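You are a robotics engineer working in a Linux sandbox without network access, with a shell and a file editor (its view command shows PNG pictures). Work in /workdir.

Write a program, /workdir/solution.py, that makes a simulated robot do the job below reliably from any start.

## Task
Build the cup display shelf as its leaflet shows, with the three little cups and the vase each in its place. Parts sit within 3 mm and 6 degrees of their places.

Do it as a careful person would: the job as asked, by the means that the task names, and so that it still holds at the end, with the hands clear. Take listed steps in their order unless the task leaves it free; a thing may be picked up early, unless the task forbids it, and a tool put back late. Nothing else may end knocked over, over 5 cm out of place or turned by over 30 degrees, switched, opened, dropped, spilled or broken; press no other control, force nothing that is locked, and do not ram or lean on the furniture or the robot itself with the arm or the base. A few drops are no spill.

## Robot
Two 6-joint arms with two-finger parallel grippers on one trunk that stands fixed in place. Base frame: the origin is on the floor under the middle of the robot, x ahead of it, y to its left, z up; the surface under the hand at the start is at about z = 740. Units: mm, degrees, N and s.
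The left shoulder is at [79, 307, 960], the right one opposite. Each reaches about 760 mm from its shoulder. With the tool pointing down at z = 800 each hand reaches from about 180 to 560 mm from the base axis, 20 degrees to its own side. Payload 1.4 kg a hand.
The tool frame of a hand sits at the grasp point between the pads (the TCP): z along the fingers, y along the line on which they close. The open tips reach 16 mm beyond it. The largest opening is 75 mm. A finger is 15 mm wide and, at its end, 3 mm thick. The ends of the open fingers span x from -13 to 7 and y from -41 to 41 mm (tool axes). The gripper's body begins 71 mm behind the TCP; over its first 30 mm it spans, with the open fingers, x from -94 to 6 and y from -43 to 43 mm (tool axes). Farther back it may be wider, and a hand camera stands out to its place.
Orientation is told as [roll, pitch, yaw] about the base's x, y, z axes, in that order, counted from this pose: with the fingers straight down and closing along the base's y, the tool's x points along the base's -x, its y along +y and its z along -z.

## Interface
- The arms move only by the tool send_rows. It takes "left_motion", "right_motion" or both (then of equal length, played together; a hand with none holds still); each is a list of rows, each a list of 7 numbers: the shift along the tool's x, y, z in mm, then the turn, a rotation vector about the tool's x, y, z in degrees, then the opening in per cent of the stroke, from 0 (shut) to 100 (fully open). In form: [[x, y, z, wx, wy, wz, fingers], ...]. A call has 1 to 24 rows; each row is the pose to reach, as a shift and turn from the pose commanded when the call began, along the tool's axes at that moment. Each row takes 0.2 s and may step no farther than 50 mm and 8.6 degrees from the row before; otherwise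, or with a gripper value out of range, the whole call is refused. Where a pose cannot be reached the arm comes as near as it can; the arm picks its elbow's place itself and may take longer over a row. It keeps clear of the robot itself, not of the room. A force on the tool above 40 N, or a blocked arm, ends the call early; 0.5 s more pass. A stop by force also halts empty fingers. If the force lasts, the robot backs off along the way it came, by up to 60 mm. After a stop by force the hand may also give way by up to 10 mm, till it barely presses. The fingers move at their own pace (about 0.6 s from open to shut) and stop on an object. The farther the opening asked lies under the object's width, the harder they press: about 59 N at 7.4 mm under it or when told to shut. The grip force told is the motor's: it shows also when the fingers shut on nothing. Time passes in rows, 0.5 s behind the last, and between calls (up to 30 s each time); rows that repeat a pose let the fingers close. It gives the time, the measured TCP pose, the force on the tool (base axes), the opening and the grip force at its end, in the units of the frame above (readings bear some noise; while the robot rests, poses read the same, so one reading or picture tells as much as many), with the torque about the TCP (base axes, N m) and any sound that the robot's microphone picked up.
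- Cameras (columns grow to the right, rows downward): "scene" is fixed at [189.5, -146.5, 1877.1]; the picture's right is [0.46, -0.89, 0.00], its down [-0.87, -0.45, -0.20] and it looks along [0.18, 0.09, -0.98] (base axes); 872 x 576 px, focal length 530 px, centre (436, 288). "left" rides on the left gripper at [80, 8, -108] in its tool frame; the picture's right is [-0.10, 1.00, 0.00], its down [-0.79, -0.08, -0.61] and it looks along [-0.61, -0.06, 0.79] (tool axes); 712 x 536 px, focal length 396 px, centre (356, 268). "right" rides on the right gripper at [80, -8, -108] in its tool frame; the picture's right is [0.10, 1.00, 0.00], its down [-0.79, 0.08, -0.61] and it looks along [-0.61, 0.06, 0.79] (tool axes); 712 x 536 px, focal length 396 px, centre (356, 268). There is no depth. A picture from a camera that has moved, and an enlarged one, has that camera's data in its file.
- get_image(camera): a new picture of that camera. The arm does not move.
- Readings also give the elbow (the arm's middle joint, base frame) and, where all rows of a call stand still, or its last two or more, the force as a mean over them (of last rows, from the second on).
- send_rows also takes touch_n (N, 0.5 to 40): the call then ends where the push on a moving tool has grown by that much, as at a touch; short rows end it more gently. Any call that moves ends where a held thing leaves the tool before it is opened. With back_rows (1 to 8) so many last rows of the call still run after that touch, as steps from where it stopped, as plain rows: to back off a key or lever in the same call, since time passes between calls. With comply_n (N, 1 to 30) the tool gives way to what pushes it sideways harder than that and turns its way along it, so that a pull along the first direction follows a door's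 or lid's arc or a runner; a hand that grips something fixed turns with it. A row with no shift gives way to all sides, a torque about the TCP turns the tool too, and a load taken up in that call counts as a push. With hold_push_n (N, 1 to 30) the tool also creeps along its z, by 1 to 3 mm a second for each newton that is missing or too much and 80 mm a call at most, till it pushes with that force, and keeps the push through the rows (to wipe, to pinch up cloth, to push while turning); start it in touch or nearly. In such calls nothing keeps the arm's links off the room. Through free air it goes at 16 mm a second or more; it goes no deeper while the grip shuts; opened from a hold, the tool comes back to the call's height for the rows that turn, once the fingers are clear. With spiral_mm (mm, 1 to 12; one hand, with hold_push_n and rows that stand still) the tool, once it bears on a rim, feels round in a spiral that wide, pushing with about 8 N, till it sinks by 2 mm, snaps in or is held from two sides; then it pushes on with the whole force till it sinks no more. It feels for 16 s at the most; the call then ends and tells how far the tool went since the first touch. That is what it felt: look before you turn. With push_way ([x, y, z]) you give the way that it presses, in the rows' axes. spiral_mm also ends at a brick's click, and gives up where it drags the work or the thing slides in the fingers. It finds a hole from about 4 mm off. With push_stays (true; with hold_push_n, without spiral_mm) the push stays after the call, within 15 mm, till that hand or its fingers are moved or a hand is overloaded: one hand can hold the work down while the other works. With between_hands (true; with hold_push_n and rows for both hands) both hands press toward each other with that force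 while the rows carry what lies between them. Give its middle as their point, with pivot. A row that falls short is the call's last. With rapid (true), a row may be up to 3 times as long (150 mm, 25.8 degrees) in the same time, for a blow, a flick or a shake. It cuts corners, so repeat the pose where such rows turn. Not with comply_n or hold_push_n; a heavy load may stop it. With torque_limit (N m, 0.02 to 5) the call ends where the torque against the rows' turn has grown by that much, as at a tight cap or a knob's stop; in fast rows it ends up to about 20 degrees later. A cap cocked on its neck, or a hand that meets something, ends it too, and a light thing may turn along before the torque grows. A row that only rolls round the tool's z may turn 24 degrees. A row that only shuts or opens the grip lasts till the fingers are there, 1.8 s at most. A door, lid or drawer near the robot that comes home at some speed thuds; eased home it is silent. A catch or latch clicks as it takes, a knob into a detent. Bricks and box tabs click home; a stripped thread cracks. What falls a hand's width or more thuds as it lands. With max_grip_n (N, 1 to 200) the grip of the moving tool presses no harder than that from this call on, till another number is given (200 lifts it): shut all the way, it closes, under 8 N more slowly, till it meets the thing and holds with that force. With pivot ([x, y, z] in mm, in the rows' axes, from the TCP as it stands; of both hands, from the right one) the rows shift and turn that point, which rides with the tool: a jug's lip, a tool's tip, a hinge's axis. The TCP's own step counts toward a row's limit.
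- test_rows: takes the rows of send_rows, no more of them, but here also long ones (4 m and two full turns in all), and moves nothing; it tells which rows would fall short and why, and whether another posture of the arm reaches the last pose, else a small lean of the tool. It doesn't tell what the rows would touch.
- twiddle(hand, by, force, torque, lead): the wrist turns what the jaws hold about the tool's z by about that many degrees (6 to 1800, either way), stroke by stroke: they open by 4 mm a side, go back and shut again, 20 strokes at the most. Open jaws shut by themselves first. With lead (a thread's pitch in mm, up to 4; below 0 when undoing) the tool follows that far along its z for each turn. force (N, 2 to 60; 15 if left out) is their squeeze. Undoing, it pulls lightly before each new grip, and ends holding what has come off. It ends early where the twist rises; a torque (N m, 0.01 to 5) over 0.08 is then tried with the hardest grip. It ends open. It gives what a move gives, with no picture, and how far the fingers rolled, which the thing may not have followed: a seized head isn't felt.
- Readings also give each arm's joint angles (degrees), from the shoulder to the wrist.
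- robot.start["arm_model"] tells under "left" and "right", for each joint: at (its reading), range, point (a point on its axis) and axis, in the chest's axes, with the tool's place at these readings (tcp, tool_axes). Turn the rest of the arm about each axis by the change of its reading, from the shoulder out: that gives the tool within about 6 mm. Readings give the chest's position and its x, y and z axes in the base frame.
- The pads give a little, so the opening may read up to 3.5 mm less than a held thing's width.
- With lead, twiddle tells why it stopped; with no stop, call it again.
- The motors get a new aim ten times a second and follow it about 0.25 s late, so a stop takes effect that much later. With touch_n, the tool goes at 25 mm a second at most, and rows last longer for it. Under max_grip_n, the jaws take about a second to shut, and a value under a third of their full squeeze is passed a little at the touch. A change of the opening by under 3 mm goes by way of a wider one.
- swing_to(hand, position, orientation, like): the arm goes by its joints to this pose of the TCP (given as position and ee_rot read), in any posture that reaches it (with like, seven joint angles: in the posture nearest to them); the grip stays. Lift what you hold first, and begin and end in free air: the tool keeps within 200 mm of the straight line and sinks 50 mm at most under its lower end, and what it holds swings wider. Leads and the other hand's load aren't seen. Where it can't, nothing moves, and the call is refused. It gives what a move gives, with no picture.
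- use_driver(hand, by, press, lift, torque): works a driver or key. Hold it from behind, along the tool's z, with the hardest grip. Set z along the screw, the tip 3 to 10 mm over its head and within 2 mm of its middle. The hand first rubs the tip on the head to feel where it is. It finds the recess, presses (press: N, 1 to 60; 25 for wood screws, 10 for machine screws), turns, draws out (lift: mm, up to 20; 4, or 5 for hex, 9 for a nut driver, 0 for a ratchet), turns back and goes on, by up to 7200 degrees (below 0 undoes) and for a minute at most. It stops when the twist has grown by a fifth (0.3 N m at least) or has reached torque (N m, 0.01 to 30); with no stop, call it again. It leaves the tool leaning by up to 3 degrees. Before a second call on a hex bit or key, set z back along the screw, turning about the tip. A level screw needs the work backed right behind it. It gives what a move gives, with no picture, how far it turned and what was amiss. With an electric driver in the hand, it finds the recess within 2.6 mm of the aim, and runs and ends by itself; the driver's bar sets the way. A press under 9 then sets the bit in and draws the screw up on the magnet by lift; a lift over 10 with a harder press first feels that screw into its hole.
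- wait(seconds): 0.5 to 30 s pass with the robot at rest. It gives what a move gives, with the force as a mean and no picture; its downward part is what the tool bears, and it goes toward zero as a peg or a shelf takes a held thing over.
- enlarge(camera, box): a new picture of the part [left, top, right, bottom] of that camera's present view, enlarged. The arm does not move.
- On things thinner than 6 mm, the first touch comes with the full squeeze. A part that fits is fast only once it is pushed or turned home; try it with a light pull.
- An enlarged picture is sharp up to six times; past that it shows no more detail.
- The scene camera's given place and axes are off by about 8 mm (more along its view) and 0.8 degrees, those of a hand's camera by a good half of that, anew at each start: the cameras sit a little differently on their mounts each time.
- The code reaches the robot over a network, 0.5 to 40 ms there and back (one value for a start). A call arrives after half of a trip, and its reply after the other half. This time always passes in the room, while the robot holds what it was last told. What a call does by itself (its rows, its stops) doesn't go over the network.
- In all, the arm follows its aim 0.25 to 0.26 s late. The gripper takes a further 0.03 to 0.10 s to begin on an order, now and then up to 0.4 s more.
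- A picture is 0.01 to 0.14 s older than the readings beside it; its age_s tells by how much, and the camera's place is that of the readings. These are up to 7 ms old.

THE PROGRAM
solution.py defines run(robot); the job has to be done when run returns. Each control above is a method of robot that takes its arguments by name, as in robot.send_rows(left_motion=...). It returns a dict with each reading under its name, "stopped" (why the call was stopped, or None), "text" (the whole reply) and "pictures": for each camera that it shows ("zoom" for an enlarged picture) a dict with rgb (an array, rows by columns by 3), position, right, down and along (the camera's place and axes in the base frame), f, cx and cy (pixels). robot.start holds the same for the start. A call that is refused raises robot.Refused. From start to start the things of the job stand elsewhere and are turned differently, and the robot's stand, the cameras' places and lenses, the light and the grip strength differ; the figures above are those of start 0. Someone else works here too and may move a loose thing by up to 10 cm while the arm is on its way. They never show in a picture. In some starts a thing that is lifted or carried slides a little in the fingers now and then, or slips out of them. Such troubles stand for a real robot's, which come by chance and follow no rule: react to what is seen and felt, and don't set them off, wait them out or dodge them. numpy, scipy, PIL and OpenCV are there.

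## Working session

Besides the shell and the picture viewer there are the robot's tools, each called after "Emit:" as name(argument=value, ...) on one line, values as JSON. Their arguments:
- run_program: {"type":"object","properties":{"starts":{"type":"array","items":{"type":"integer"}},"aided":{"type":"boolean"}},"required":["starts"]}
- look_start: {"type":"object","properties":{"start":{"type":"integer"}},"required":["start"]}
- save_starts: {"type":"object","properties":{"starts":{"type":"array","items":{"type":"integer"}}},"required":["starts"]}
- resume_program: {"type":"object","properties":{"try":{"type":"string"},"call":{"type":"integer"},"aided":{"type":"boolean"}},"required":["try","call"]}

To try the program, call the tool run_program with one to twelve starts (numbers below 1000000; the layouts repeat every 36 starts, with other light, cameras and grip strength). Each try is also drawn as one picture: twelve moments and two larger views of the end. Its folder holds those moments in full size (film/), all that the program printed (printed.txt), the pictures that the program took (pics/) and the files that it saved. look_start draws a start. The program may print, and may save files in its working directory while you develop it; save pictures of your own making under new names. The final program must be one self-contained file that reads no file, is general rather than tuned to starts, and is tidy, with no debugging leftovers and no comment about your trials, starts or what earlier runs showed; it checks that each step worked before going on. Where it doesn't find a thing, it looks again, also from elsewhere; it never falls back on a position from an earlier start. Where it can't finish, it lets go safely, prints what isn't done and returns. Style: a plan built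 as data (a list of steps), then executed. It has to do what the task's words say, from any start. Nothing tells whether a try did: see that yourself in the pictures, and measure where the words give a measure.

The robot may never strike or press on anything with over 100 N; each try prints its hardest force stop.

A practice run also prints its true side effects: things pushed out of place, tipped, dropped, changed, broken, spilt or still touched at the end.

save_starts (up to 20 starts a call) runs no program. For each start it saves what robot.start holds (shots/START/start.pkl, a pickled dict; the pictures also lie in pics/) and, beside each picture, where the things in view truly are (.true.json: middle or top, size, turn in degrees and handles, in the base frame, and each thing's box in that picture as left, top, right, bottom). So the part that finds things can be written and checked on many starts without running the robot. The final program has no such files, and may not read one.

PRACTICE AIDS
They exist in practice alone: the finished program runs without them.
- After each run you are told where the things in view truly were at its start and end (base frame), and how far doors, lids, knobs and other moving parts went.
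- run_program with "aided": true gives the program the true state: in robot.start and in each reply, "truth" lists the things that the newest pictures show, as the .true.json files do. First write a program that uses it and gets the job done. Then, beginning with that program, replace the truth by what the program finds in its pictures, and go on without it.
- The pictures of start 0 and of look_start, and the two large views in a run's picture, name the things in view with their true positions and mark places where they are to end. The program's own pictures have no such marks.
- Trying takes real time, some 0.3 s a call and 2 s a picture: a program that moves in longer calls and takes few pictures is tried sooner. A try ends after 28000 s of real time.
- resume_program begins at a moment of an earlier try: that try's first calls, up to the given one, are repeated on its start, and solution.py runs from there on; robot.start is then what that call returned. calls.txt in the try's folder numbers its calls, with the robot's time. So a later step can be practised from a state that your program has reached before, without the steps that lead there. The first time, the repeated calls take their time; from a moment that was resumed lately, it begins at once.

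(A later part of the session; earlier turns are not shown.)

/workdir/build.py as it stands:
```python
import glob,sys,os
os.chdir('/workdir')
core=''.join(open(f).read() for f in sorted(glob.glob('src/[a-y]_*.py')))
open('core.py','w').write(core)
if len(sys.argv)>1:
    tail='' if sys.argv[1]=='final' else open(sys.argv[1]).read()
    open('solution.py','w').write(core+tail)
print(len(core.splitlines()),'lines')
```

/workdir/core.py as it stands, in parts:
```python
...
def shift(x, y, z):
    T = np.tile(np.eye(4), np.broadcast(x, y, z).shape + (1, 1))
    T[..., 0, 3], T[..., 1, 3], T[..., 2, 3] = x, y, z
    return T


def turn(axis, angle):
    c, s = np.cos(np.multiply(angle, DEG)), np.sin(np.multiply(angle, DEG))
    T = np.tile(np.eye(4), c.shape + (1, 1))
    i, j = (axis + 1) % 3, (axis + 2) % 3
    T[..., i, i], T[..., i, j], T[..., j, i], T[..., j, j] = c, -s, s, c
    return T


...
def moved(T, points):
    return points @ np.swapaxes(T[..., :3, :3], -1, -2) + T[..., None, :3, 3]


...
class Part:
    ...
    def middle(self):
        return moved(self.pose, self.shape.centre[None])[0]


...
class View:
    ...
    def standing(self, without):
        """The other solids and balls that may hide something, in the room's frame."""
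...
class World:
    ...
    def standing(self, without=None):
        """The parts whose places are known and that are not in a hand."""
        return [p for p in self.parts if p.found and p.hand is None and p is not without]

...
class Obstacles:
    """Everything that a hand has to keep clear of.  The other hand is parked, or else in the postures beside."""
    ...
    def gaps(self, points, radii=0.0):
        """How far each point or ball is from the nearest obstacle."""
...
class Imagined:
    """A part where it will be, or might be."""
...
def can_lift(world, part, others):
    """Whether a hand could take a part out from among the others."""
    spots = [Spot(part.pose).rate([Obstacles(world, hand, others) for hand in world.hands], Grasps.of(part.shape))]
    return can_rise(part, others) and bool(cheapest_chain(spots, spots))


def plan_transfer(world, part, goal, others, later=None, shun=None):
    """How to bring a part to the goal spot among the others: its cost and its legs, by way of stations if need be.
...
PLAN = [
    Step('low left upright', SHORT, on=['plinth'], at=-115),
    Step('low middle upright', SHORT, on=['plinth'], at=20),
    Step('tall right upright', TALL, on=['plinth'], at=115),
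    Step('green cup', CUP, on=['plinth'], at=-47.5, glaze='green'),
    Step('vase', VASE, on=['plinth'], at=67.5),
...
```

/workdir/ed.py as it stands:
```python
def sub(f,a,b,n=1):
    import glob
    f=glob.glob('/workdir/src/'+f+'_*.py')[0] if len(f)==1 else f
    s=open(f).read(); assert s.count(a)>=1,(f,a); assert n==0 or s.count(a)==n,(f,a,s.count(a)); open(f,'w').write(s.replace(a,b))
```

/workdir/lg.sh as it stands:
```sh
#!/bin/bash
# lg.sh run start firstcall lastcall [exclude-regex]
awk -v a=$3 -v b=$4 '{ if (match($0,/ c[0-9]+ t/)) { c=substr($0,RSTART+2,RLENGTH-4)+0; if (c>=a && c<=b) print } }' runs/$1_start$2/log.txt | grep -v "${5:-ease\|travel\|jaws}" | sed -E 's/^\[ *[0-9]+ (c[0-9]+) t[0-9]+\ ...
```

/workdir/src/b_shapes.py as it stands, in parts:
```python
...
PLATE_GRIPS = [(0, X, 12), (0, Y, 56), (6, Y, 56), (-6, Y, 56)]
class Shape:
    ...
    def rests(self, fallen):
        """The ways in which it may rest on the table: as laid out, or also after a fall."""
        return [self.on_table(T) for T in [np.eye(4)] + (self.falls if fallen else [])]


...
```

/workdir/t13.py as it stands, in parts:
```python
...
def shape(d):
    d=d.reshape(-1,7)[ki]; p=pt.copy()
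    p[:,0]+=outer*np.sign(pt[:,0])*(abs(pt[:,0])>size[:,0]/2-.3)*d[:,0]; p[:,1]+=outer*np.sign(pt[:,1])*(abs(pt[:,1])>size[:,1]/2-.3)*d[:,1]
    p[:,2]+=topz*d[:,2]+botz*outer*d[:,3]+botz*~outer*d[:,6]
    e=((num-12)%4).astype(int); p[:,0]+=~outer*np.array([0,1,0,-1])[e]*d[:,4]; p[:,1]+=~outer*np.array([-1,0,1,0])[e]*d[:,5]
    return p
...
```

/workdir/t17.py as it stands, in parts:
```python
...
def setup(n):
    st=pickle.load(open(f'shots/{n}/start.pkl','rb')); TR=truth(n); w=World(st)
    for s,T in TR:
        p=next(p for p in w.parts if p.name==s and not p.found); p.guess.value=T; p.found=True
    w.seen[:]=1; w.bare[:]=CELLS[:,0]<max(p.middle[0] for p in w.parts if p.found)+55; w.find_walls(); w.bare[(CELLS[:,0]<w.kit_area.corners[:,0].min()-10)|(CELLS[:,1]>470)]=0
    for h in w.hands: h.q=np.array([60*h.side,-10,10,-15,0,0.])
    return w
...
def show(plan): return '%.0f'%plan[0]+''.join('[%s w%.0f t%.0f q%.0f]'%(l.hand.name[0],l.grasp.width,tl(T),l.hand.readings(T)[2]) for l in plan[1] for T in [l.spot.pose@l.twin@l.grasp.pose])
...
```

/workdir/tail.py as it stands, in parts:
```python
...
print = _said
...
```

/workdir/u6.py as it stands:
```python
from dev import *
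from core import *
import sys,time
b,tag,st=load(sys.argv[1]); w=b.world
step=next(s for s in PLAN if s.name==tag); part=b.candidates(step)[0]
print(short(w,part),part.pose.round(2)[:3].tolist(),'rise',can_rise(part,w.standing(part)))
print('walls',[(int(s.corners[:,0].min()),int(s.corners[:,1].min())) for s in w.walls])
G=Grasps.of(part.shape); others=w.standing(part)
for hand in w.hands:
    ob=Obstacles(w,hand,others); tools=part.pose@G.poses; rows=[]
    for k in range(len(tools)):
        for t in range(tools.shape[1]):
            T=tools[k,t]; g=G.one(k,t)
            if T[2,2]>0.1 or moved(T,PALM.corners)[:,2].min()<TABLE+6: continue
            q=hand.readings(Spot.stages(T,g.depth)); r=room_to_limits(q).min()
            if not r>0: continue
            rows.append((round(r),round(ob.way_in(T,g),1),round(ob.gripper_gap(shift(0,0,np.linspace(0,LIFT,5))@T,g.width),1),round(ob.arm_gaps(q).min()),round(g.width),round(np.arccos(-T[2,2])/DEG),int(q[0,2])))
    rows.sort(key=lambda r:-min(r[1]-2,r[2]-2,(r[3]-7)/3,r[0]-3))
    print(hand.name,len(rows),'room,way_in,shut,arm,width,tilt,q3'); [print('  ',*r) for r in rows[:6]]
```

```bash
cd /workdir && ./lg.sh 019 2 0 2000 "ease\|jaws\|travel\|=====\|vague\|WATCH" | grep "SHOVE\|MAKEWAY\|TRANSFER\|crest12\|Trace\|Error" | cut -c1-170 | head -24; OMP_NUM_THREADS=1 python u6.py $(ls -t runs/019_start2/snap_*.pkl | sed -n 8p)
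```

```text
c671 TRANSFER crest13 right w12 depth 30 tilt 40>40 [370. 151. 751.] -> [513. -17. 963.] GOAL q [ 50. 54. -14. -69. 36. 53.] [ 39. 36. -31. -38. -29. -45.]
c714 MAKEWAY crest12 [[0.01, -0.79, 0.61, 530.42], [0.01, 0.61, 0.79, 285.15], [-1.0, 0.0, 0.01, 745.75]]
c714 SHOVE crest12 left [573. 276. 760.] [513. 298. 760.]
c722 look 13 left 2 good +crest12[478 291 746]
c726 MAKEWAY crest12 [[-0.01, -0.78, 0.63, 478.3], [0.0, 0.63, 0.78, 290.55], [-1.0, 0.01, -0.0, 746.35]]
c726 SHOVE crest12 left [518. 284. 761.] [457. 306. 761.]
c734 look 17 left 2 good +crest12[423 307 746]
c738 MAKEWAY crest12 [[-0.0, -0.65, 0.76, 422.85], [-0.0, 0.76, 0.65, 307.26], [-1.0, 0.0, -0.0, 746.18]]
c738 SHOVE crest12 left [459. 285. 760.] [429. 311. 760.]
c749 look 21 left 2 good +crest12[401 332 746]
c793 end crest12 True [408.4 337.6 746.1] 
crest12 [[-0.0, -0.61, 0.8, 400.85], [-0.01, 0.8, 0.61, 331.94], [-1.0, -0.0, -0.01, 746.27]] rise True
walls [(790, -660), (710, -570), (700, -480), (668, -390), (668, -300), (668, -210), (668, -120), (668, -30), (670, 60), (730, 150), (720, 240), (790, 330), (668, 420), (668, 510)]
left 33 room,way_in,shut,arm,width,tilt,q3
   38 4.1 4.1 60 56 0 8
   38 4.1 4.1 60 56 0 8
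   51 3.4 3.4 60 56 10 20
   23 3.3 3.4 60 56 10 -4
   6 2.9 2.9 60 56 20 -19
   53 2.9 2.9 60 56 20 30
right 5 room,way_in,shut,arm,width,tilt,q3
   19 3.8 3.8 -51 56 70 -46
   18 -2.2 -2.2 -57 56 70 -47
   18 -8.2 -8.2 -63 56 70 -48
   26 4.3 4.3 -76 56 80 -39
   25 -1.7 -1.7 -82 56 80 -40
```

```bash
cd /workdir && cat > u11.py <<'E'
from t17 import *
R=np.random.default_rng(int(sys.argv[1])); n=int(sys.argv[1]); names=sys.argv[2].split(',')
w=setup(n); placed={'plinth':w.plinth}; later=w.standing()
for st in PLAN:
    goal=st.goal(placed); c=[p for p in later if p.shape is st.shape and isinstance(p,Part)]
    if not c: continue
    p=c[0]; later.remove(p)
    if st.name in names:
        p.support=None
        for rest in p.shape.rests(True)[1:]:
            out=[]
            while len(out)<3:
                p.guess.value=shift(R.uniform(260,560),R.uniform(-400,400),0)@turn(Z,R.uniform(0,360))@rest
                ob=Obstacles(w,w.hands[0],later); ob.floor=0
                if ob.gaps(moved(p.pose,p.shape.skin)).min()<40: continue
                t=time.time(); plan=plan_transfer(w,p,goal,later)
                out.append('(%.0f %.0f) '%tuple(p.middle[:2])+(show(plan) if plan else 'NONE lift=%d'%can_lift(w,p,later))+' %.0fs'%(time.time()-t))
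            print(st.name,rest[2,:3].round(1),*out,sep='\n    ',flush=True)
    p.found=False; placed[st.name]=Imagined(p.shape,goal.pose); later.append(placed[st.name])
E
export OMP_NUM_THREADS=1; (timeout 550 python u11.py 6 "right crest,top upright,tall left upright" > tmp/a.txt 2>&1 &) ; timeout 550 python u11.py 9 "vase,blue cup" > tmp/b.txt 2>&1; while pgrep -f u11.py >/dev/null; do sleep 2; done; cat tmp/a.txt tmp/b.txt
```

```text
tall left upright
    [-1.  0.  0.]
    (428 -392) 19[r w56 t0 q-23][l w56 t70 q27] 16s
    (399 -302) 14[r w56 t60 q5] 15s
    (409 -361) 15[r w56 t60 q7] 15s
tall left upright
    [0. 1. 0.]
    (510 204) 14[l w12 t70 q51] 14s
    (387 -259) 8[r w12 t50 q-12] 0s
    (413 -240) 14[r w12 t10 q32][r w12 t50 q-12] 15s
top upright
    [-1.  0.  0.]
    (444 -271) 10[r w56 t60 q25] 17s
    (406 -305) 10[r w56 t60 q25] 15s
    (431 -339) 10[r w56 t60 q25] 15s
top upright
    [0. 1. 0.]
    (401 -312) 14[r w12 t0 q33][r w12 t50 q23] 11s
    (425 -385) 8[r w12 t50 q23] 0s
    (486 -269) 15[r w12 t10 q37][r w12 t50 q26] 12s
right crest
    [-1.  0.  0.]
    (421 -277) NONE lift=1 6s
    (501 332) NONE lift=1 6s
    (405 -317) NONE lift=1 5s
vase
    [-1.  0.  0.]
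    (298 370) 12[l w22 t60 q25] 9s
    (265 -243) 9[l w22 t60 q-8] 0s
    (278 -147) 9[l w22 t60 q-8] 0s
blue cup
    [-1.  0.  0.]
    (294 325) 9[l w45 t50 q7] 0s
    (303 -188) 9[r w45 t50 q11] 0s
    (267 344) 10[l w45 t60 q7] 7s
blue cup
    [-0.  0. -1.]
    (262 117) NONE lift=1 8s
    (291 -172) NONE lift=1 8s
    (500 18) NONE lift=1 8s
```

```bash
cd /workdir && cat > p9.py <<'E'
from ed import sub
sub('b',"grips = [((x, 0, 15 if axis == X else 8), axis, width) for x, axis, width in PLATE_GRIPS]","grips = [((x, 0, z), axis, width) for x, axis, width in PLATE_GRIPS for z in ([15] if axis == X else [8, 12.5])]")
sub('b',"grips=[(22, 45)]","grips=[(22, 45), (15.5, 45)]")
E
python p9.py && python build.py; export OMP_NUM_THREADS=1; (for n in 6 2 12; do timeout 250 python u11.py $n "right crest,left crest"; done > tmp/a.txt 2>&1 &) ; timeout 550 python u11.py 9 "green cup,blue cup,white cup" > tmp/b.txt 2>&1; while pgrep -f u11.py >/dev/null; do sleep 2; done; cat tmp/a.txt tmp/b.txt | grep -v "^    \["
```

```text
2342 lines
left crest
    (297 -359) 21[r w56 t0 q23][l w56 t50 q14] 8s
    (496 -362) 22[r w56 t0 q54][l w56 t50 q14] 7s
    (297 -251) 22[r w56 t0 q54][l w56 t50 q14] 7s
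right crest
    (520 -288) 11[r w56 t50 q15] 7s
    (305 -198) 15[r w56 t60 q11] 7s
    (288 -181) 23[r w56 t10 q4][r w56 t50 q15] 7s
left crest
    (338 -161) NONE lift=1 5s
    (288 80) NONE lift=1 5s
    (316 -356) NONE lift=1 5s
right crest
    (450 374) 21[l w56 t0 q34][r w56 t50 q5] 6s
    (355 339) 21[l w56 t0 q34][r w56 t50 q5] 6s
    (321 308) 21[l w56 t0 q34][r w56 t50 q5] 6s
left crest
    (335 357) NONE lift=1 5s
    (461 -308) NONE lift=1 5s
    (517 -398) NONE lift=1 5s
right crest
    (279 349) NONE lift=1 5s
    (320 -293) NONE lift=1 5s
    (266 356) NONE lift=1 5s
green cup
    (298 370) 18[l w45 t8 q39][l w45 t40 q25] 10s
    (476 -388) 19[r w45 t8 q45][l w45 t40 q25] 10s
    (265 -243) 11[l w45 t40 q25] 10s
green cup
    (278 -147) NONE lift=1 10s
    (294 325) NONE lift=1 10s
    (303 -188) NONE lift=1 10s
blue cup
    (267 344) 10[l w45 t60 q7] 12s
    (291 -172) 11[r w45 t50 q36] 11s
    (293 -35) 15[l w45 t2 q19][r w45 t50 q11] 11s
blue cup
    (500 18) NONE lift=1 11s
    (526 6) NONE lift=1 11s
    (260 34) NONE lift=1 11s
white cup
    (431 -310) 9[r w45 t50 q16] 0s
    (293 -181) 8[l w45 t50 q6] 0s
    (536 -328) 8[r w45 t50 q7] 0s
white cup
    (273 -256) NONE lift=1 12s
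    (291 388) NONE lift=1 11s
    (274 -159) NONE lift=1 12s
```

```bash
cd /workdir; echo '{}' > dev.json; wc -l src/*.py; ls; ls runs | tail -20; free -m; ps aux | grep python | head
```

```text
   149 src/a_geom.py
   284 src/b_shapes.py
   241 src/c_vision.py
    78 src/d_belief.py
   556 src/e_world.py
   419 src/f_plan.py
   118 src/g_arm.py
   497 src/h_job.py
  2342 total
__pycache__
b2.py
b3.py
b4.py
b5.py
b6.py
bench.py
build.py
cal1.pkl
cal1.py
cal2.py
cal3.py
cal4.py
cal5.py
core.py
d1.py
dev.json
dev.py
ed.py
exp1.py
exp2.py
exp3.py
exp4.py
j1.py
j2.py
j3.py
j4.py
j5.py
j6.py
j7.py
kin.py
lg.sh
m.png
meas.py
mont.py
nul.pkl
nul.py
nul2.py
p1.py
p2.py
p3.py
p4.py
p5.py
p6.py
p7.py
p8.py
p9.py
pics
rp.py
runs
shots
solution.py
src
src_bak1
src_bak2
src_bak3
start0
t1.py
t10.py
t11.py
t12.py
t13.py
t14.py
t15.py
t16.py
t17.py
t18.py
t19.py
t2.py
t3.py
t4.py
t5.py
t6.py
t7.py
t8.py
tail.py
tmp
u1.py
u10.py
u11.py
u2.py
u3.py
u4.py
u5.py
u6.py
u7.py
u8.py
u9.py
uns.py
v.py
ves.py
ves2.py
015_start6
015_start7
016_start0
016_start1
016_start11
016_start2
016_start4
016_start5
016_start7
016_start8
017_start1
018_start10
018_start12
018_start13
018_start14
018_start2
018_start3
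018_start6
018_start9
019_start2
               total        used        free      shared  buff/cache   available
Mem:            3984         376        3497          13         365        3607
Swap:              0           0           0
agent     7797  0.0  0.0   4320  2680 ?        S    00:38   0:00 grep python
```

```bash
cd /workdir; cat src/a_*.py src/b_*.py src/e_*.py
```

```text
"""Builds the cup display shelf of the leaflet with a two-armed robot.

Every part is known by its shape.  A Kalman filter holds the poses of the parts together with the
errors of the arms and cameras, and is fed by fitting the parts' edges to pictures.  The leaflet is
a list of steps; for each part a grasp and a free path are planned, the part is carried to its
place and eased home, and the result is looked at before the next part is fetched.

Units: mm and degrees.  Poses are 4 x 4 matrices in the robot's base frame.
"""
import contextlib
import copy
import itertools

import cv2
import numpy as np
from scipy.sparse.csgraph import shortest_path
from scipy.spatial import ConvexHull
from scipy.spatial.transform import Rotation

cv2.setNumThreads(1)

TABLE = 740.0
DEG = np.pi / 180
X, Y, Z = 0, 1, 2


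# ---------------------------------------------------------------- poses

def shift(x, y, z):
    T = np.tile(np.eye(4), np.broadcast(x, y, z).shape + (1, 1))
    T[..., 0, 3], T[..., 1, 3], T[..., 2, 3] = x, y, z
    return T


def turn(axis, angle):
    c, s = np.cos(np.multiply(angle, DEG)), np.sin(np.multiply(angle, DEG))
    T = np.tile(np.eye(4), c.shape + (1, 1))
    i, j = (axis + 1) % 3, (axis + 2) % 3
    T[..., i, i], T[..., i, j], T[..., j, i], T[..., j, j] = c, -s, s, c
    return T


def inv(T):
    out = np.zeros_like(T)
    out[..., :3, :3] = np.swapaxes(T[..., :3, :3], -1, -2)
    out[..., :3, 3:] = -out[..., :3, :3] @ T[..., :3, 3:]
    out[..., 3, 3] = 1
    return out


def motion(v):
    """The pose change of a shift and a rotation vector."""
    T = shift(*v[:3])
    T[:3, :3] = Rotation.from_rotvec(np.array(v[3:], float) * DEG).as_matrix()
    return T


def between(A, B):
    """The shift and rotation vector that lead from pose A to pose B, in A's axes."""
    D = inv(A) @ B
    return np.concatenate([D[..., :3, 3], Rotation.from_matrix(D[..., :3, :3]).as_rotvec() / DEG], -1)


def adjoint(T):
    """Turns a small motion told in the frame T into the same motion told in T's parent frame."""
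    A = np.zeros((6, 6))
    A[:3, :3] = A[3:, 3:] = T[:3, :3]
    A[:3, 3:] = np.cross(T[:3, 3], T[:3, :3].T).T * DEG
    return A


def moved(T, points):
    return points @ np.swapaxes(T[..., :3, :3], -1, -2) + T[..., None, :3, 3]


def length(v):
    return np.sqrt((v * v).sum(-1))


def unit(v):
    return v / np.maximum(length(v), 1e-9)[..., None]


def grid(*axes):
    return np.array(list(itertools.product(*axes)), float)


def thinned(points, spacing):
    return points[np.unique(np.floor(points / spacing), axis=0, return_index=True)[1]]


def ring(radius, z, count):
    a = np.arange(count) * 2 * np.pi / count
    return np.c_[radius * np.cos(a), radius * np.sin(a), np.full(count, z)]


# ---------------------------------------------------------------- the arms' kinematics

SIDES = {'left': 1, 'right': -1}
DOWN = np.diag([-1.0, 1, -1, 1])
LINKS = [shift(0, 0, 0), shift(20, 0, 0), shift(0, 0, 264), shift(245, 0, 60), shift(0, 0, -74), shift(0, 0, 0)]
AXES = [Z, Y, Y, Y, X, Z]
FLANGE = shift(-44, 0, -166.3) @ DOWN
LOWEST = np.array([-120, -42, -88, -178, -88, -118.0])
HIGHEST = np.array([120, 118, 85, -2, 88, 118.0])


def frames(side, q):
    """The frames of the six joints and of the tool at the joint angles q."""
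    T, out = shift(60, 300 * side, 960), []
    for j in range(6):
        T = T @ LINKS[j] @ turn(AXES[j], q[..., j])
        out.append(T)
    return out + [T @ FLANGE]


def tool_pose(side, q):
    return frames(side, q)[-1]


def joint_angles(side, T):
    """The joint angles for tool poses; NaN where the arm is too short."""
    wrist = (T @ inv(FLANGE))[..., :3, 3] - [60, 300 * side, 960]
    swing = np.arctan2(wrist[..., 1], wrist[..., 0]) / DEG
    R = turn(Z, -swing) @ T @ DOWN
    pitch = np.arctan2(R[..., 0, 2], R[..., 2, 2])
    pitch = np.where(pitch > 2.0, pitch - 2 * np.pi, pitch)
    lean = -np.arcsin(np.clip(R[..., 1, 2], -1, 1))
    roll = np.arctan2(R[..., 1, 0], R[..., 1, 1])
    r = length(wrist[..., :2]) - 20 + 74 * np.sin(pitch)
    z = wrist[..., 2] + 74 * np.cos(pitch)
    span, upper, fore = np.hypot(r, z), 264, np.hypot(245, 60)
    with np.errstate(invalid='ignore'):
        shoulder = np.arctan2(r, z) - np.arccos((upper ** 2 + span ** 2 - fore ** 2) / (2 * upper * span))
        elbow = np.arccos((span ** 2 - upper ** 2 - fore ** 2) / (2 * upper * fore)) - np.arctan2(245, 60)
    return np.stack([swing * DEG, shoulder, elbow, pitch - shoulder - elbow, lean, roll], -1) / DEG


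def jacobian(side, q):
    """The tool's motion, in its own axes, for one degree of each joint."""
    *joints, tool = frames(side, q)
    return np.array([adjoint(inv(tool) @ F)[:, 3 + axis] for F, axis in zip(joints, AXES)]).T


def room_to_limits(q):
    """How many degrees the joint nearest to its limit has left; negative if out of reach."""
    room = np.minimum(q - LOWEST, HIGHEST - q)
    room[..., 2] = np.minimum(room[..., 2], q[..., 2] + 66)
    return np.nan_to_num(room.min(-1), nan=-99)


# ---------------------------------------------------------------- shapes

class Solid:
    """The convex hull of some points."""

    def __init__(self, points):
        hull = ConvexHull(points)
        self.corners = np.asarray(points, float)[hull.vertices]
        self.planes = np.unique(hull.equations.round(5), axis=0)
        self.centre = (self.corners.min(0) + self.corners.max(0)) / 2
        self.half = self.corners.max(0) - self.centre
        self.radius = length(self.corners - self.centre).max()
        self.struts = np.unique(np.sort(np.concatenate([hull.simplices[:, :2], hull.simplices[:, 1:],
                                                        hull.simplices[:, ::2]])), axis=0)
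        self.struts = hull.points[self.struts]

    def box_distance(self, points):
        beyond = np.abs(points - self.centre) - self.half
        return length(beyond.clip(0)) + beyond.max(-1).clip(max=0)

    def distance(self, points):
        """How far the points lie outside, at least; negative inside."""
        return np.maximum((points @ self.planes[:, :3].T + self.planes[:, 3]).max(-1), self.box_distance(points))

    def wire(self, spacing):
        """Points along the edges."""
        points = np.concatenate([np.linspace(a, b, int(length(b - a) / spacing) + 2) for a, b in self.struts])
        return np.r_[self.corners, thinned(points, spacing)]

    def blocks(self, eye, points, grow):
        """Whether the solid, grown by so much, lies between the eye and each point."""
        start = self.planes[:, :3] @ eye + self.planes[:, 3] - grow
        slope = (points - eye) @ self.planes[:, :3].T
        t = -start / np.where(slope == 0, 1e-9, slope)
        return np.where(slope < 0, t, 0).max(1) < np.where(slope >= 0, t, 1).min(1).clip(max=1)


def box(xs, ys, zs):
    return Solid(grid(xs, ys, zs))


def loop(points):
    return np.stack([points, np.roll(points, -1, 0)], 1)


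def rectangle(x, half_x, half_y, z):
    return loop(np.array([(x - half_x, -half_y, z), (x + half_x, -half_y, z),
                          (x + half_x, half_y, z), (x - half_x, half_y, z)], float))


HALF_TURN = turn(Z, 180)
SLOT = (6.4, 13.4)
TENON = 11.0
PLATE_GRIPS = [(0, X, 12), (0, Y, 56), (6, Y, 56), (-6, Y, 56)]


class Shape:
    """A part's form.  Its origin lies in the middle of the face that it rests on when in place.

    solids: convex pieces; edges: straight edges that show in pictures; skin: points on its surface;
    twins: the turns that leave it looking the same; grips: (point, closing axis, width);
    usual: the share of its edges that a picture shows at least; wobble: how far its height and its
    two tilts may be off when it stands on the table; feet: the points that have to meet its support;
    leeway: how far off its place it may be left without another try.
    """
    profile, squeeze, tenon, usual, wobble, leeway = None, 55.0, 0.0, 0.7, (0.1, 0.1, 0.1), 1.9
    feet = grid([0], (-13, 13), [-TENON])

    def finish(self, colour, solids, edges, twins, grips):
        self.colour, self.solids, self.twins, self.grips = colour, solids, np.array(twins), grips
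        self.edges = np.concatenate(edges) if edges else np.zeros((0, 2, 3))
        self.corners = np.concatenate([s.corners for s in solids])
        low, high = self.corners.min(0), self.corners.max(0)
        self.centre, self.size, self.top = (low + high) / 2, high - low, high[2]
        self.radius = length(self.corners - self.centre).max()
        points = grid(*[np.linspace(a, b, int((b - a) / 3) + 2) for a, b in zip(low + 0.2, high - 0.2)])
        points = points[np.abs(self.distance(points) + 0.5) < 0.6]
        self.hull = Solid(self.corners)
        self.skin = np.r_[thinned(points, 9), self.hull.corners]
        self.core = self.centre + 0.75 * (self.skin - self.centre)

    def distance(self, points):
        return np.min([s.distance(points) for s in self.solids], 0)

    def swivel(self, pose):
        """The turn on the table that moves its outline by a few millimetres; 0 if no turn shows."""
        return 0 if self.profile is not None and abs(pose[2, 2]) > 0.9 else 250 / self.radius

    def on_table(self, T):
        """The part so turned, resting on the table above the origin."""
        middle = moved(T, self.centre[None])[0]
        return shift(-middle[0], -middle[1], TABLE - moved(T, self.corners)[:, 2].min()) @ T

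    def rests(self, fallen):
        """The ways in which it may rest on the table: as laid out, or also after a fall."""
        return [self.on_table(T) for T in [np.eye(4)] + (self.falls if fallen else [])]


class Slab(Shape):
    """A board with slots along its middle line."""
    wobble, falls = (0.03, 0.02, 0.01), []

    def __init__(self, colour, size, slots, foot, bevel):
        x, y, h = size[0] / 2, size[1] / 2, size[2]
        self.slots = slots
        bounds = [-x] + [s + d for s in slots for d in (-SLOT[0], SLOT[0])] + [x]
        solids = [box((-x, x), (side * SLOT[1], side * y), (0, h)) for side in (-1, 1)]
        solids += [box(ends, (-y, y), (0, h)) for ends in zip(bounds[::2], bounds[1::2])]
        top, bottom = rectangle(0, x - bevel, y - bevel, h - 0.1), rectangle(0, x - bevel, y - bevel, foot)
        edges = [top, bottom, np.stack([top[:, 0], bottom[:, 0]], 1)]
        edges += [rectangle(s, *np.add(SLOT, 0.6 * bevel), z) for s in slots for z in ([h] if foot > 1 else [h, 0])]
        self.finish(colour, solids, edges, [np.eye(4)], [])


class Board(Slab):
    """A shelf board: gripped across its width, or lengthwise with a finger in a slot."""
    usual = 0.8

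    def __init__(self, colour, long, slots):
        super().__init__(colour, (long, 56, 12), slots, foot=0.1, bevel=0.14)
        over = shift(0, 0, 12) @ turn(X, 180)
        self.twins = np.array([np.eye(4), HALF_TURN, over, over @ HALF_TURN])
        self.feet = grid((-0.4 * long, 0.4 * long), [0], [0])
        self.grips = [((x, 0, 12), Y, 56) for x in (0, -20, 20, -40, 40, -60, 60)]
        starts = [-long / 2] + [s + SLOT[0] for s in slots]
        ends = [s - SLOT[0] for s in slots] + [long / 2]
        self.grips += [(((a + b) / 2, 0, 12), X, b - a) for a in starts for b in ends if 5 < b - a < 69]


def tenon_shape(root, tip):
    """The solid and the edges of a tenon that reaches from one height to another."""
    base, rim = rectangle(0, 6, 13, root), rectangle(0, 6, 13, tip - 1.4 * np.sign(tip - root))
    end = rectangle(0, 4.5, 11.5, tip)
    solid = Solid(np.r_[base[:, 0], rim[:, 0], end[:, 0]])
    return solid, [rim, end, np.stack([base[:, 0], rim[:, 0]], 1), base[::2]]


def plate_edges(outline):
    """The edges of a plate 12 mm thick with this open outline of (y, z) points."""
    front, back = [np.c_[np.full(len(outline), x), outline] for x in (-5.8, 5.8)]
    return [loop(front)[:-1], loop(back)[:-1], np.stack([front, back], 1)[1:-1]]


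class Upright(Shape):
    tenon, falls = TENON, [turn(Y, 90), turn(X, 90)]

    def __init__(self, high):
        self.high = high
        solids, edges = [box((-6, 6), (-28, 28), (0, high))], []
        for root, tip in ((0, -TENON), (high, high + TENON)):
            solid, lines = tenon_shape(root, tip)
            solids, edges = solids + [solid], edges + lines
        for s in (-1, 1):
            edges += plate_edges([(13 * s, 0.1), (27.85 * s, 0.1), (27.85 * s, high - 0.1), (13 * s, high - 0.1)])
        over = shift(0, 0, high) @ turn(X, 180)
        heights = sorted({10, 25, high / 2, high - 25, high - 10})
        grips = [((x, 0, z), axis, width) for z in heights for x, axis, width in PLATE_GRIPS]
        self.finish('brown', solids, edges, [np.eye(4), HALF_TURN, over, over @ HALF_TURN], grips)


class Crest(Shape):
    tenon, usual, wobble, falls = TENON, 0.72, (0.5, 0.5, 5), [turn(Y, 90)]

    def __init__(self):
        half = [(13, 0.5), (27.9, 0.5), (27.9, 11.7), (20, 21.7)]
        outline = half + [(0, 30)] + [(-y, z) for y, z in half[::-1]]
        solid, edges = tenon_shape(0, -TENON)
        body = Solid([(x, y, z) for x in (-6, 6) for y, z in outline])
        grips = [((x, 0, z), axis, width) for x, axis, width in PLATE_GRIPS for z in ([15] if axis == X else [8, 12.5])]
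        self.finish('brown', [body, solid], edges + plate_edges(outline), [np.eye(4), HALF_TURN], grips)


class Vessel(Shape):
    """A turned cup or vase; pieces are runs of (radius, height), each of them convex."""
    squeeze, feet, leeway = 20.0, np.zeros((1, 3)), 1.2

    def __init__(self, colour, usual, pieces, rims, grips, falls):
        self.usual, self.falls = usual, [turn(Y, angle) for angle in falls]
        self.profile = np.concatenate([loop(np.array(p, float))[:-1] for p in pieces])
        self.rims = rims
        solids = [Solid(np.concatenate([ring(r, z, 16) for r, z in p])) for p in pieces]
        self.finish(colour, solids, [], turn(Z, np.arange(0, 360, 15)), [((0, 0, z), Y, w) for z, w in grips])

    def outline(self, eye):
        """The rims and the outline as seen from the eye, as short straight edges."""
        edges = [loop(ring(r, z, 28)) for r, z in self.rims]
        away, bearing = np.hypot(eye[0], eye[1]) + 1e-6, np.arctan2(eye[1], eye[0])
        (r0, z0), (r1, z1) = self.profile[:, 0].T, self.profile[:, 1].T
        graze = (r0 + (r1 - r0) / (z1 - z0) * (eye[2] - z0)) / away
        spread = np.arccos(graze.clip(-1, 1))
        for side in (-1, 1):
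            a = bearing + side * spread
            for i in range(len(a)):
                if abs(graze[i]) < 1:
                    edges.append([[(r * np.cos(a[i]), r * np.sin(a[i]), z) for r, z in self.profile[i]]])
                start = a[i - 1] if i else bearing
                arc = np.linspace(start, a[i], int(abs(a[i] - start) / 0.25) + 2)
                edges.append(loop(np.c_[r0[i] * np.cos(arc), r0[i] * np.sin(arc), z0[i] + 0 * arc])[:-1])
        return np.concatenate(edges)


PLINTH = Slab('brown', (280, 88, 22), (-115, 20, 115), foot=3.0, bevel=0.35)
SHORT, TALL, CREST = Upright(55), Upright(122), Crest()
< truncated lines 355-713 >
...(len(CELLS))
        self.walls, self.kit_area = [box((570, 900), (-900, 900), (TABLE, TABLE + 330))], None
        self.failures = []

    @property
    def floor(self):
        """The height that the arms stay above: that of the tallest part, while its place is not known."""
        return TABLE if self.kit_area and self.holder.found else TABLE + 150

    def read(self, reply):
        self.reply = reply
        for hand in self.hands:
            hand.read(reply)
            if hand.part and hand.width < 0.4 * hand.grasp.width:
                self.lose(hand.part)

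    def fix_frame(self):
        """Ties the frame to the arms' bases, since no picture can tell a shift of everything at once."""
        left, right = [hand.base.rows() for hand in self.hands]
        self.belief.fix(np.array([left[X], right[X], left[Y] + right[Y]]))

    def other(self, hand):
        return self.hands[hand is self.hands[0]]

    def standing(self, without=None):
        """The parts whose places are known and that are not in a hand."""
        return [p for p in self.parts if p.found and p.hand is None and p is not without]

    def family(self, part):
        """A part and everything that stands on it."""
        return [part] + [p for child in self.parts if child.support is part for p in self.family(child)]

    def base_of(self, part):
        return self.base_of(part.support) if part.support else part

    def rest_on(self, part, support, pose, sigma):
        part.support = support
        part.guess.restart(pose, sigma, adjoint(inv(pose) @ support.pose) @ support.guess.rows() if support else None)

    def take(self, hand, part, grasp):
        """The fingers have shut on a part: they square it between them, but leave it free to lie off along the pads."""
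        pads = part.pose @ grasp.pose @ shift(*PAD)
        off = between(pads, hand.pose() @ shift(*PAD)) * (1, 0, 1, 0, 1, 0)
        hand.grip.restart(shift(*PAD), GRIPPED)
        hand.part, hand.grasp, hand.hold = part, grasp, inv(grasp.pose @ shift(*PAD) @ motion(off))
        part.haunts = []
        if part.support:
            part.haunts.append((part.support, inv(part.support.pose) @ part.pose))
            self.shake(part.support, 0.8, 0.4)
        part.hand, part.support = hand, None

    def leave(self, part, support, pose, sigma):
        hand = part.hand
        hand.part = part.hand = None
        part.confirmed = False
        self.rest_on(part, support, pose, sigma)

    def lose(self, part, fallen=True):
        if part.hand:
            self.leave(part, None, part.pose, np.zeros(6))
        for lost in self.family(part):
            lost.found = lost.confirmed = False
        part.support, part.missed_at = None, part.middle
        part.fallen |= fallen and bool(part.shape.grips)

    def shake(self, part, slide, swivel):
        """The part may have slid on the table by about so much, with all that stands on it."""
        rows = sum(p.guess.rows().T @ adjoint(inv(p.pose) @ shift(*part.middle)) for p in self.family(part))
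        self.belief.cov += (rows * np.square([slide, slide, 0, 0, 0, swivel])) @ rows.T
        for rider in self.family(part)[1:]:
            rider.guess.loosen(RATTLE)

    def study(self, view):
        """Fits every part that the picture should show, the best visible first."""
        camera = view.camera()[0]
        shown = []
        for part in self.parts:
            part.last_fit = None
            if part.found and view.picture.holds(moved(inv(camera) @ part.pose, part.shape.skin)).any():
                shown.append((len(view.sight([part]).samples(inv(camera) @ part.pose)[0]), part))
        doubtful = [part for count, part in sorted(shown, key=lambda s: -s[0]) if count >= 18]
        for _ in range(2):
            doubtful = [part for part in doubtful if not self.follow(view, part, 0.88 if view.carries(part) else part.shape.usual)]
        for part in doubtful:
            if part.found and part.last_fit and not part.last_fit.good:
                self.doubt(view, part)

    def follow(self, view, part, least, count=0):
        """Fits a part where it is believed to be; tells whether it matches so well, at so many points."""
        def predict():
            return relative(view.camera(), part.estimate())

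        pose, rows = predict()
        sight = view.sight([part])
        fit = part.last_fit = sight.fit(pose, self.belief.spread(rows))
        if fit is None or fit.match < least or fit.count < count:
            return False
        fit.good = part.confirmed = True
        self.belief.learn(predict, fit)
        if part.shape is CUP:
            wall = np.r_[ring(22.8, 24, 24), ring(21.8, 32, 24)]
            pixels = view.picture.pixels(moved(fit.pose, wall[sight.shown(fit.pose, wall)]))
            hues = view.picture.hues[view.picture.cells(pixels)][:, :2]
            part.tint += np.r_[hues.sum(0), len(hues)] * (view.picture.f / fit.pose[2, 3]) ** 2
        return True

    def suspects(self, view, part):
        """The guesses that may be off where a part fits badly: by how much, and what a better fit has to gain."""
        if part.hand:
            return [(part.hand.grip, scale * SLID, 0.08) for scale in (1, 3)]
        suspects, fit = [], part.last_fit
        if view.hand and fit.count > 150 and not any(p.last_fit and p.last_fit.good for p in self.standing()):
            suspects.append((view.hand.drift, 4 * DRIFT, 0.15))
        if part.support and part.shape.profile is not None:
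            suspects += [(part.guess, scale * NUDGED, 0.15) for scale in (1, 3)]
        elif part.support and fit.count > 120 and fit.match < 0.55:
            suspects += [(part.guess, scale * UNSEATED, 0.25) for scale in (1, 3)]
        return suspects

    def doubt(self, view, part):
        """A part does not show well where it should.  It may have been moved, or only be hard to see."""
        fit, usual = part.last_fit, part.shape.usual
        for guess, sigma, gain in self.suspects(view, part) if fit.count > 50 else ():
            before = self.belief.cov.copy()
            guess.loosen(sigma)
            if self.follow(view, part, max(fit.match + gain, usual)):
                return
            self.belief.cov = before
        loose = part.support is None and part.hand is None
        if loose and self.detect(view, part, part.middle, fit.match + 0.12):
            return
        if not self.follow(view, part, max(usual - 0.15, 0.54)) and loose and fit.match < 0.45:
            unhidden = len(Sight(view.picture, [(part.shape, np.eye(4))]).samples(fit.pose)[0])
            if fit.count > max(45, 0.7 * unhidden) and (part.shape is CUP or view.sight([part]).colour_share(fit.pose) < 0.7):
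                self.lose(part, fallen=False)

    def detect(self, view, part, around=None, least=0.0, tumbled=False):
        """Looks for a part on the table, anywhere or around a place; tells whether it was found.

        tumbled: it may also lie askew or on top of something.
        """
        family, shape = self.family(part), part.shape
        sight, cover = view.sight(family), view.cover(self.parts if tumbled else family)
        if tumbled:
            sight.around = Screens(*view.standing(self.parts))
        relief = Relief(self.standing(part)) if tumbled else None
        poses = [pose for rest in shape.rests(part.fallen) for pose in view.candidates(sight, rest, cover, around, relief)]
        results = []
        for pose in poses + [pose @ HALF_TURN for pose in poses if len(shape.twins) == 1]:
            sight.stand = pose
            fit = self.first_fit(view, sight, tumbled)
            if (fit and fit.match - 0.35 * max(0.85 - sight.colour_share(fit.pose), 0) > max(shape.usual + 0.04, least)
                    and self.has_room(family, view.camera()[0] @ fit.pose if tumbled else pose)
                    and (tumbled or self.stands_free(view, sight, cover))
                    and (shape is not PLINTH or self.right_way_round(sight, fit.pose))):
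                results.append((fit.match, pose, fit))
        if not results:
            return False
        _, pose, fit = max(results, key=lambda r: r[0])
        change = pose @ inv(part.pose)
        for p in family:
            p.guess.value, p.found = change @ p.guess.value, True
        if len(family) == 1:
            upright = [0, 0, *shape.wobble, 0] if pose[2, 2] > 0.9 else [0.5, 0.5, 0.5, 1, 1, 1]
            part.guess.restart(pose, TUMBLED if tumbled else upright)
        part.tint = np.zeros(3)
        self.shake(part, 40, 5 * shape.swivel(pose))
        self.belief.learn(lambda: relative(view.camera(), part.estimate()), fit)
        for p in family:
            self.follow(view, p, p.shape.usual - 0.05)
        return True

    def first_fit(self, view, sight, tumbled):
        """Fits a group at a place where it might stand; None unless most of it is in view."""
        (camera, rows), pose, shape = view.camera(), sight.stand, sight.group[0][0]
        level = adjoint(inv(pose) @ shift(*pose[:3, 3]))
        spread = level.T @ self.belief.spread(adjoint(inv(pose) @ camera) @ rows) @ level
        spread[[0, 1, 5]] = spread[:, [0, 1, 5]] = 0
        spread = level @ (spread + np.diag(np.square(TUMBLED if tumbled else [3, 3, 0, 0, 0, shape.swivel(pose)]))) @ level.T
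        fit = sight.fit(inv(camera) @ pose, spread + np.diag(np.square([0, 0, *shape.wobble, 0])))
        if fit and fit.match > shape.usual:
            whole = Sight(view.picture, sight.group).samples(fit.pose, anywhere=True)[0]
            return fit if fit.count > np.clip(0.72 * len(whole), 24, 240) else None

    def has_room(self, family, pose):
        """Whether a part at this pose would be clear of the table and of all that is known."""
        shape = family[0].shape
        points = moved(pose, np.r_[shape.skin, [shape.centre]])
        others = [(p.shape, p.pose) for p in self.standing() if p not in family]
        others += [(wall, np.eye(4)) for wall in self.walls if self.kit_area]
        return points[:, 2].min() > TABLE - 5 and all(thing.distance(moved(inv(T), points)).min() > -5 for thing, T in others)

    def recall(self, view, part):
        """Looks for a lost part at the place that it came from, and at the one that it was bound for."""
        for support, local in part.haunts:
            self.rest_on(part, support, support.pose @ local, UNSEATED if part.shape.profile is None else 2 * NUDGED)
            if support.found and self.follow(view, part, max(part.shape.usual, 0.65), count=60):
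                part.found = True
                return True
            part.support = None
        return False

    @staticmethod
    def right_way_round(sight, pose):
        """Whether the plinth's middle slot, which lies off centre, is on the side where it should be."""
        if len(sight.group) > 1:
            return True
        points, picture = grid((PLINTH.slots[1], -PLINTH.slots[1]), (-5, 0, 5), [PLINTH.top]), sight.picture
        light = picture.hues[picture.cells(picture.pixels(moved(pose, points)))][:, 2]
        return sight.shown(pose, points).all() and light[:3].mean() < light[3:].mean() - 0.2

    @staticmethod
    def stands_free(view, sight, cover):
        """Whether a small thing is surrounded by table, and so is not a print or a piece of something else."""
        shape = sight.group[0][0]
        middle = moved(sight.stand, shape.centre[None])[0]
        local = moved(inv(view.camera()[0]), ring(shape.radius + 16, TABLE, 40) + (*middle[:2], 0))
        pixels = view.picture.pixels(local[view.picture.holds(local)])
        pixels = pixels[~cover[view.picture.cells(pixels)]]
        return shape.radius > 60 or len(pixels) < 5 or view.picture.coloured(pixels, 'table').mean() > 0.4

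    def detect_missing(self, view):
        failed = []
        for part in self.parts:
            if not part.found and part.support is None and (part.fallen or part.shape not in failed):
                if not (self.recall(view, part) or self.detect(view, part)
                        or part.fallen and self.detect(view, part, part.missed_at, 0.72, tumbled=True)):
                    failed.append(part.shape)

    def find_camera(self, view):
        """Learns where a hand's camera sits from the outline of the fingers."""
        mount = view.hand.mount

        def predict():
            return relative(mount.estimate(), (np.eye(4), 0 * mount.rows()))

        pose, rows = predict()
        fit = Sight(view.picture, [(Fingers(view.hand.width), np.eye(4))]).fit(pose, self.belief.spread(rows))
        if fit and fit.match > 0.75:
            self.belief.learn(predict, fit)
        return bool(fit and fit.match > 0.75)

    def map_table(self, view):
        """Counts for each cell of the table how often it was in view, and how often it looked bare."""
        picture, local = view.picture, moved(inv(view.camera()[0]), CELLS)
        pixels = picture.pixels(local)
        cover = cv2.dilate(view.cover([]).astype(np.uint8), np.ones((13, 13), np.uint8))
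        seen = picture.holds(local) & (cover[picture.cells(pixels)] == 0)
        gap = np.min([picture.gap_to_edge(pixels, np.array(n)) for n in ((1, 0), (1, 1), (0, 1), (-1, 1))], 0)
        self.seen += seen
        self.bare += seen & picture.coloured(pixels, 'table') & (gap * local[:, 2] / picture.f > 0.6 * CELL)

    def find_walls(self):
        """Whatever stands behind the work area is taken as a wall that begins where the bare table ends."""
        xs, ys = np.unique(CELLS[:, 0]), np.unique(CELLS[:, 1])
        taken = ((self.bare < 0.5 * self.seen) & (CELLS[:, 0] > 520)).reshape(len(xs), len(ys))
        front = np.where(taken.any(0), xs[taken.argmax(0)], xs[-1])
        nearest = max(p.middle[0] for p in self.parts if p.found) + 25
        spread = np.concatenate([moved(p.pose, p.shape.corners) for p in self.parts if p.found])
        self.kit_area = box(*np.array([spread.min(0), spread.max(0)]).T[:2], (0, 2 * TABLE))
        self.walls = []
        for i in range(0, len(ys), 9):
            x = max(np.median(front[max(i - 2, 0):i + 11]), nearest)
            lean = [(x + far + 0.15 * z, y, TABLE + z) for far in (0, 300) for y in (ys[i], ys[i] + 90) for z in (0, 310)]
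            self.walls.append(Solid(lean))

    def cup(self, glaze):
        """The cup whose colour is most like this glaze, given that each glaze occurs once."""
        cups = [p for p in self.parts if p.shape is CUP]
        tints = np.array([p.tint[:2] / max(p.tint[2], 1e-6) for p in cups])
        order = max(itertools.permutations(GLAZES), key=lambda names: (tints * [GLAZES[n] for n in names]).sum())
        return cups[order.index(glaze)]


KIT = [('plinth', PLINTH), ('holder', HOLDER), ('four-slot board', FOUR_SLOT), ('three-slot board', THREE_SLOT),
       ('top board', TOP_BOARD), ('vase', VASE)] + [('tall upright', TALL)] * 2 + [('short upright', SHORT)] * 4 \
    + [('crest', CREST)] * 2 + [('cup', CUP)] * 3
```

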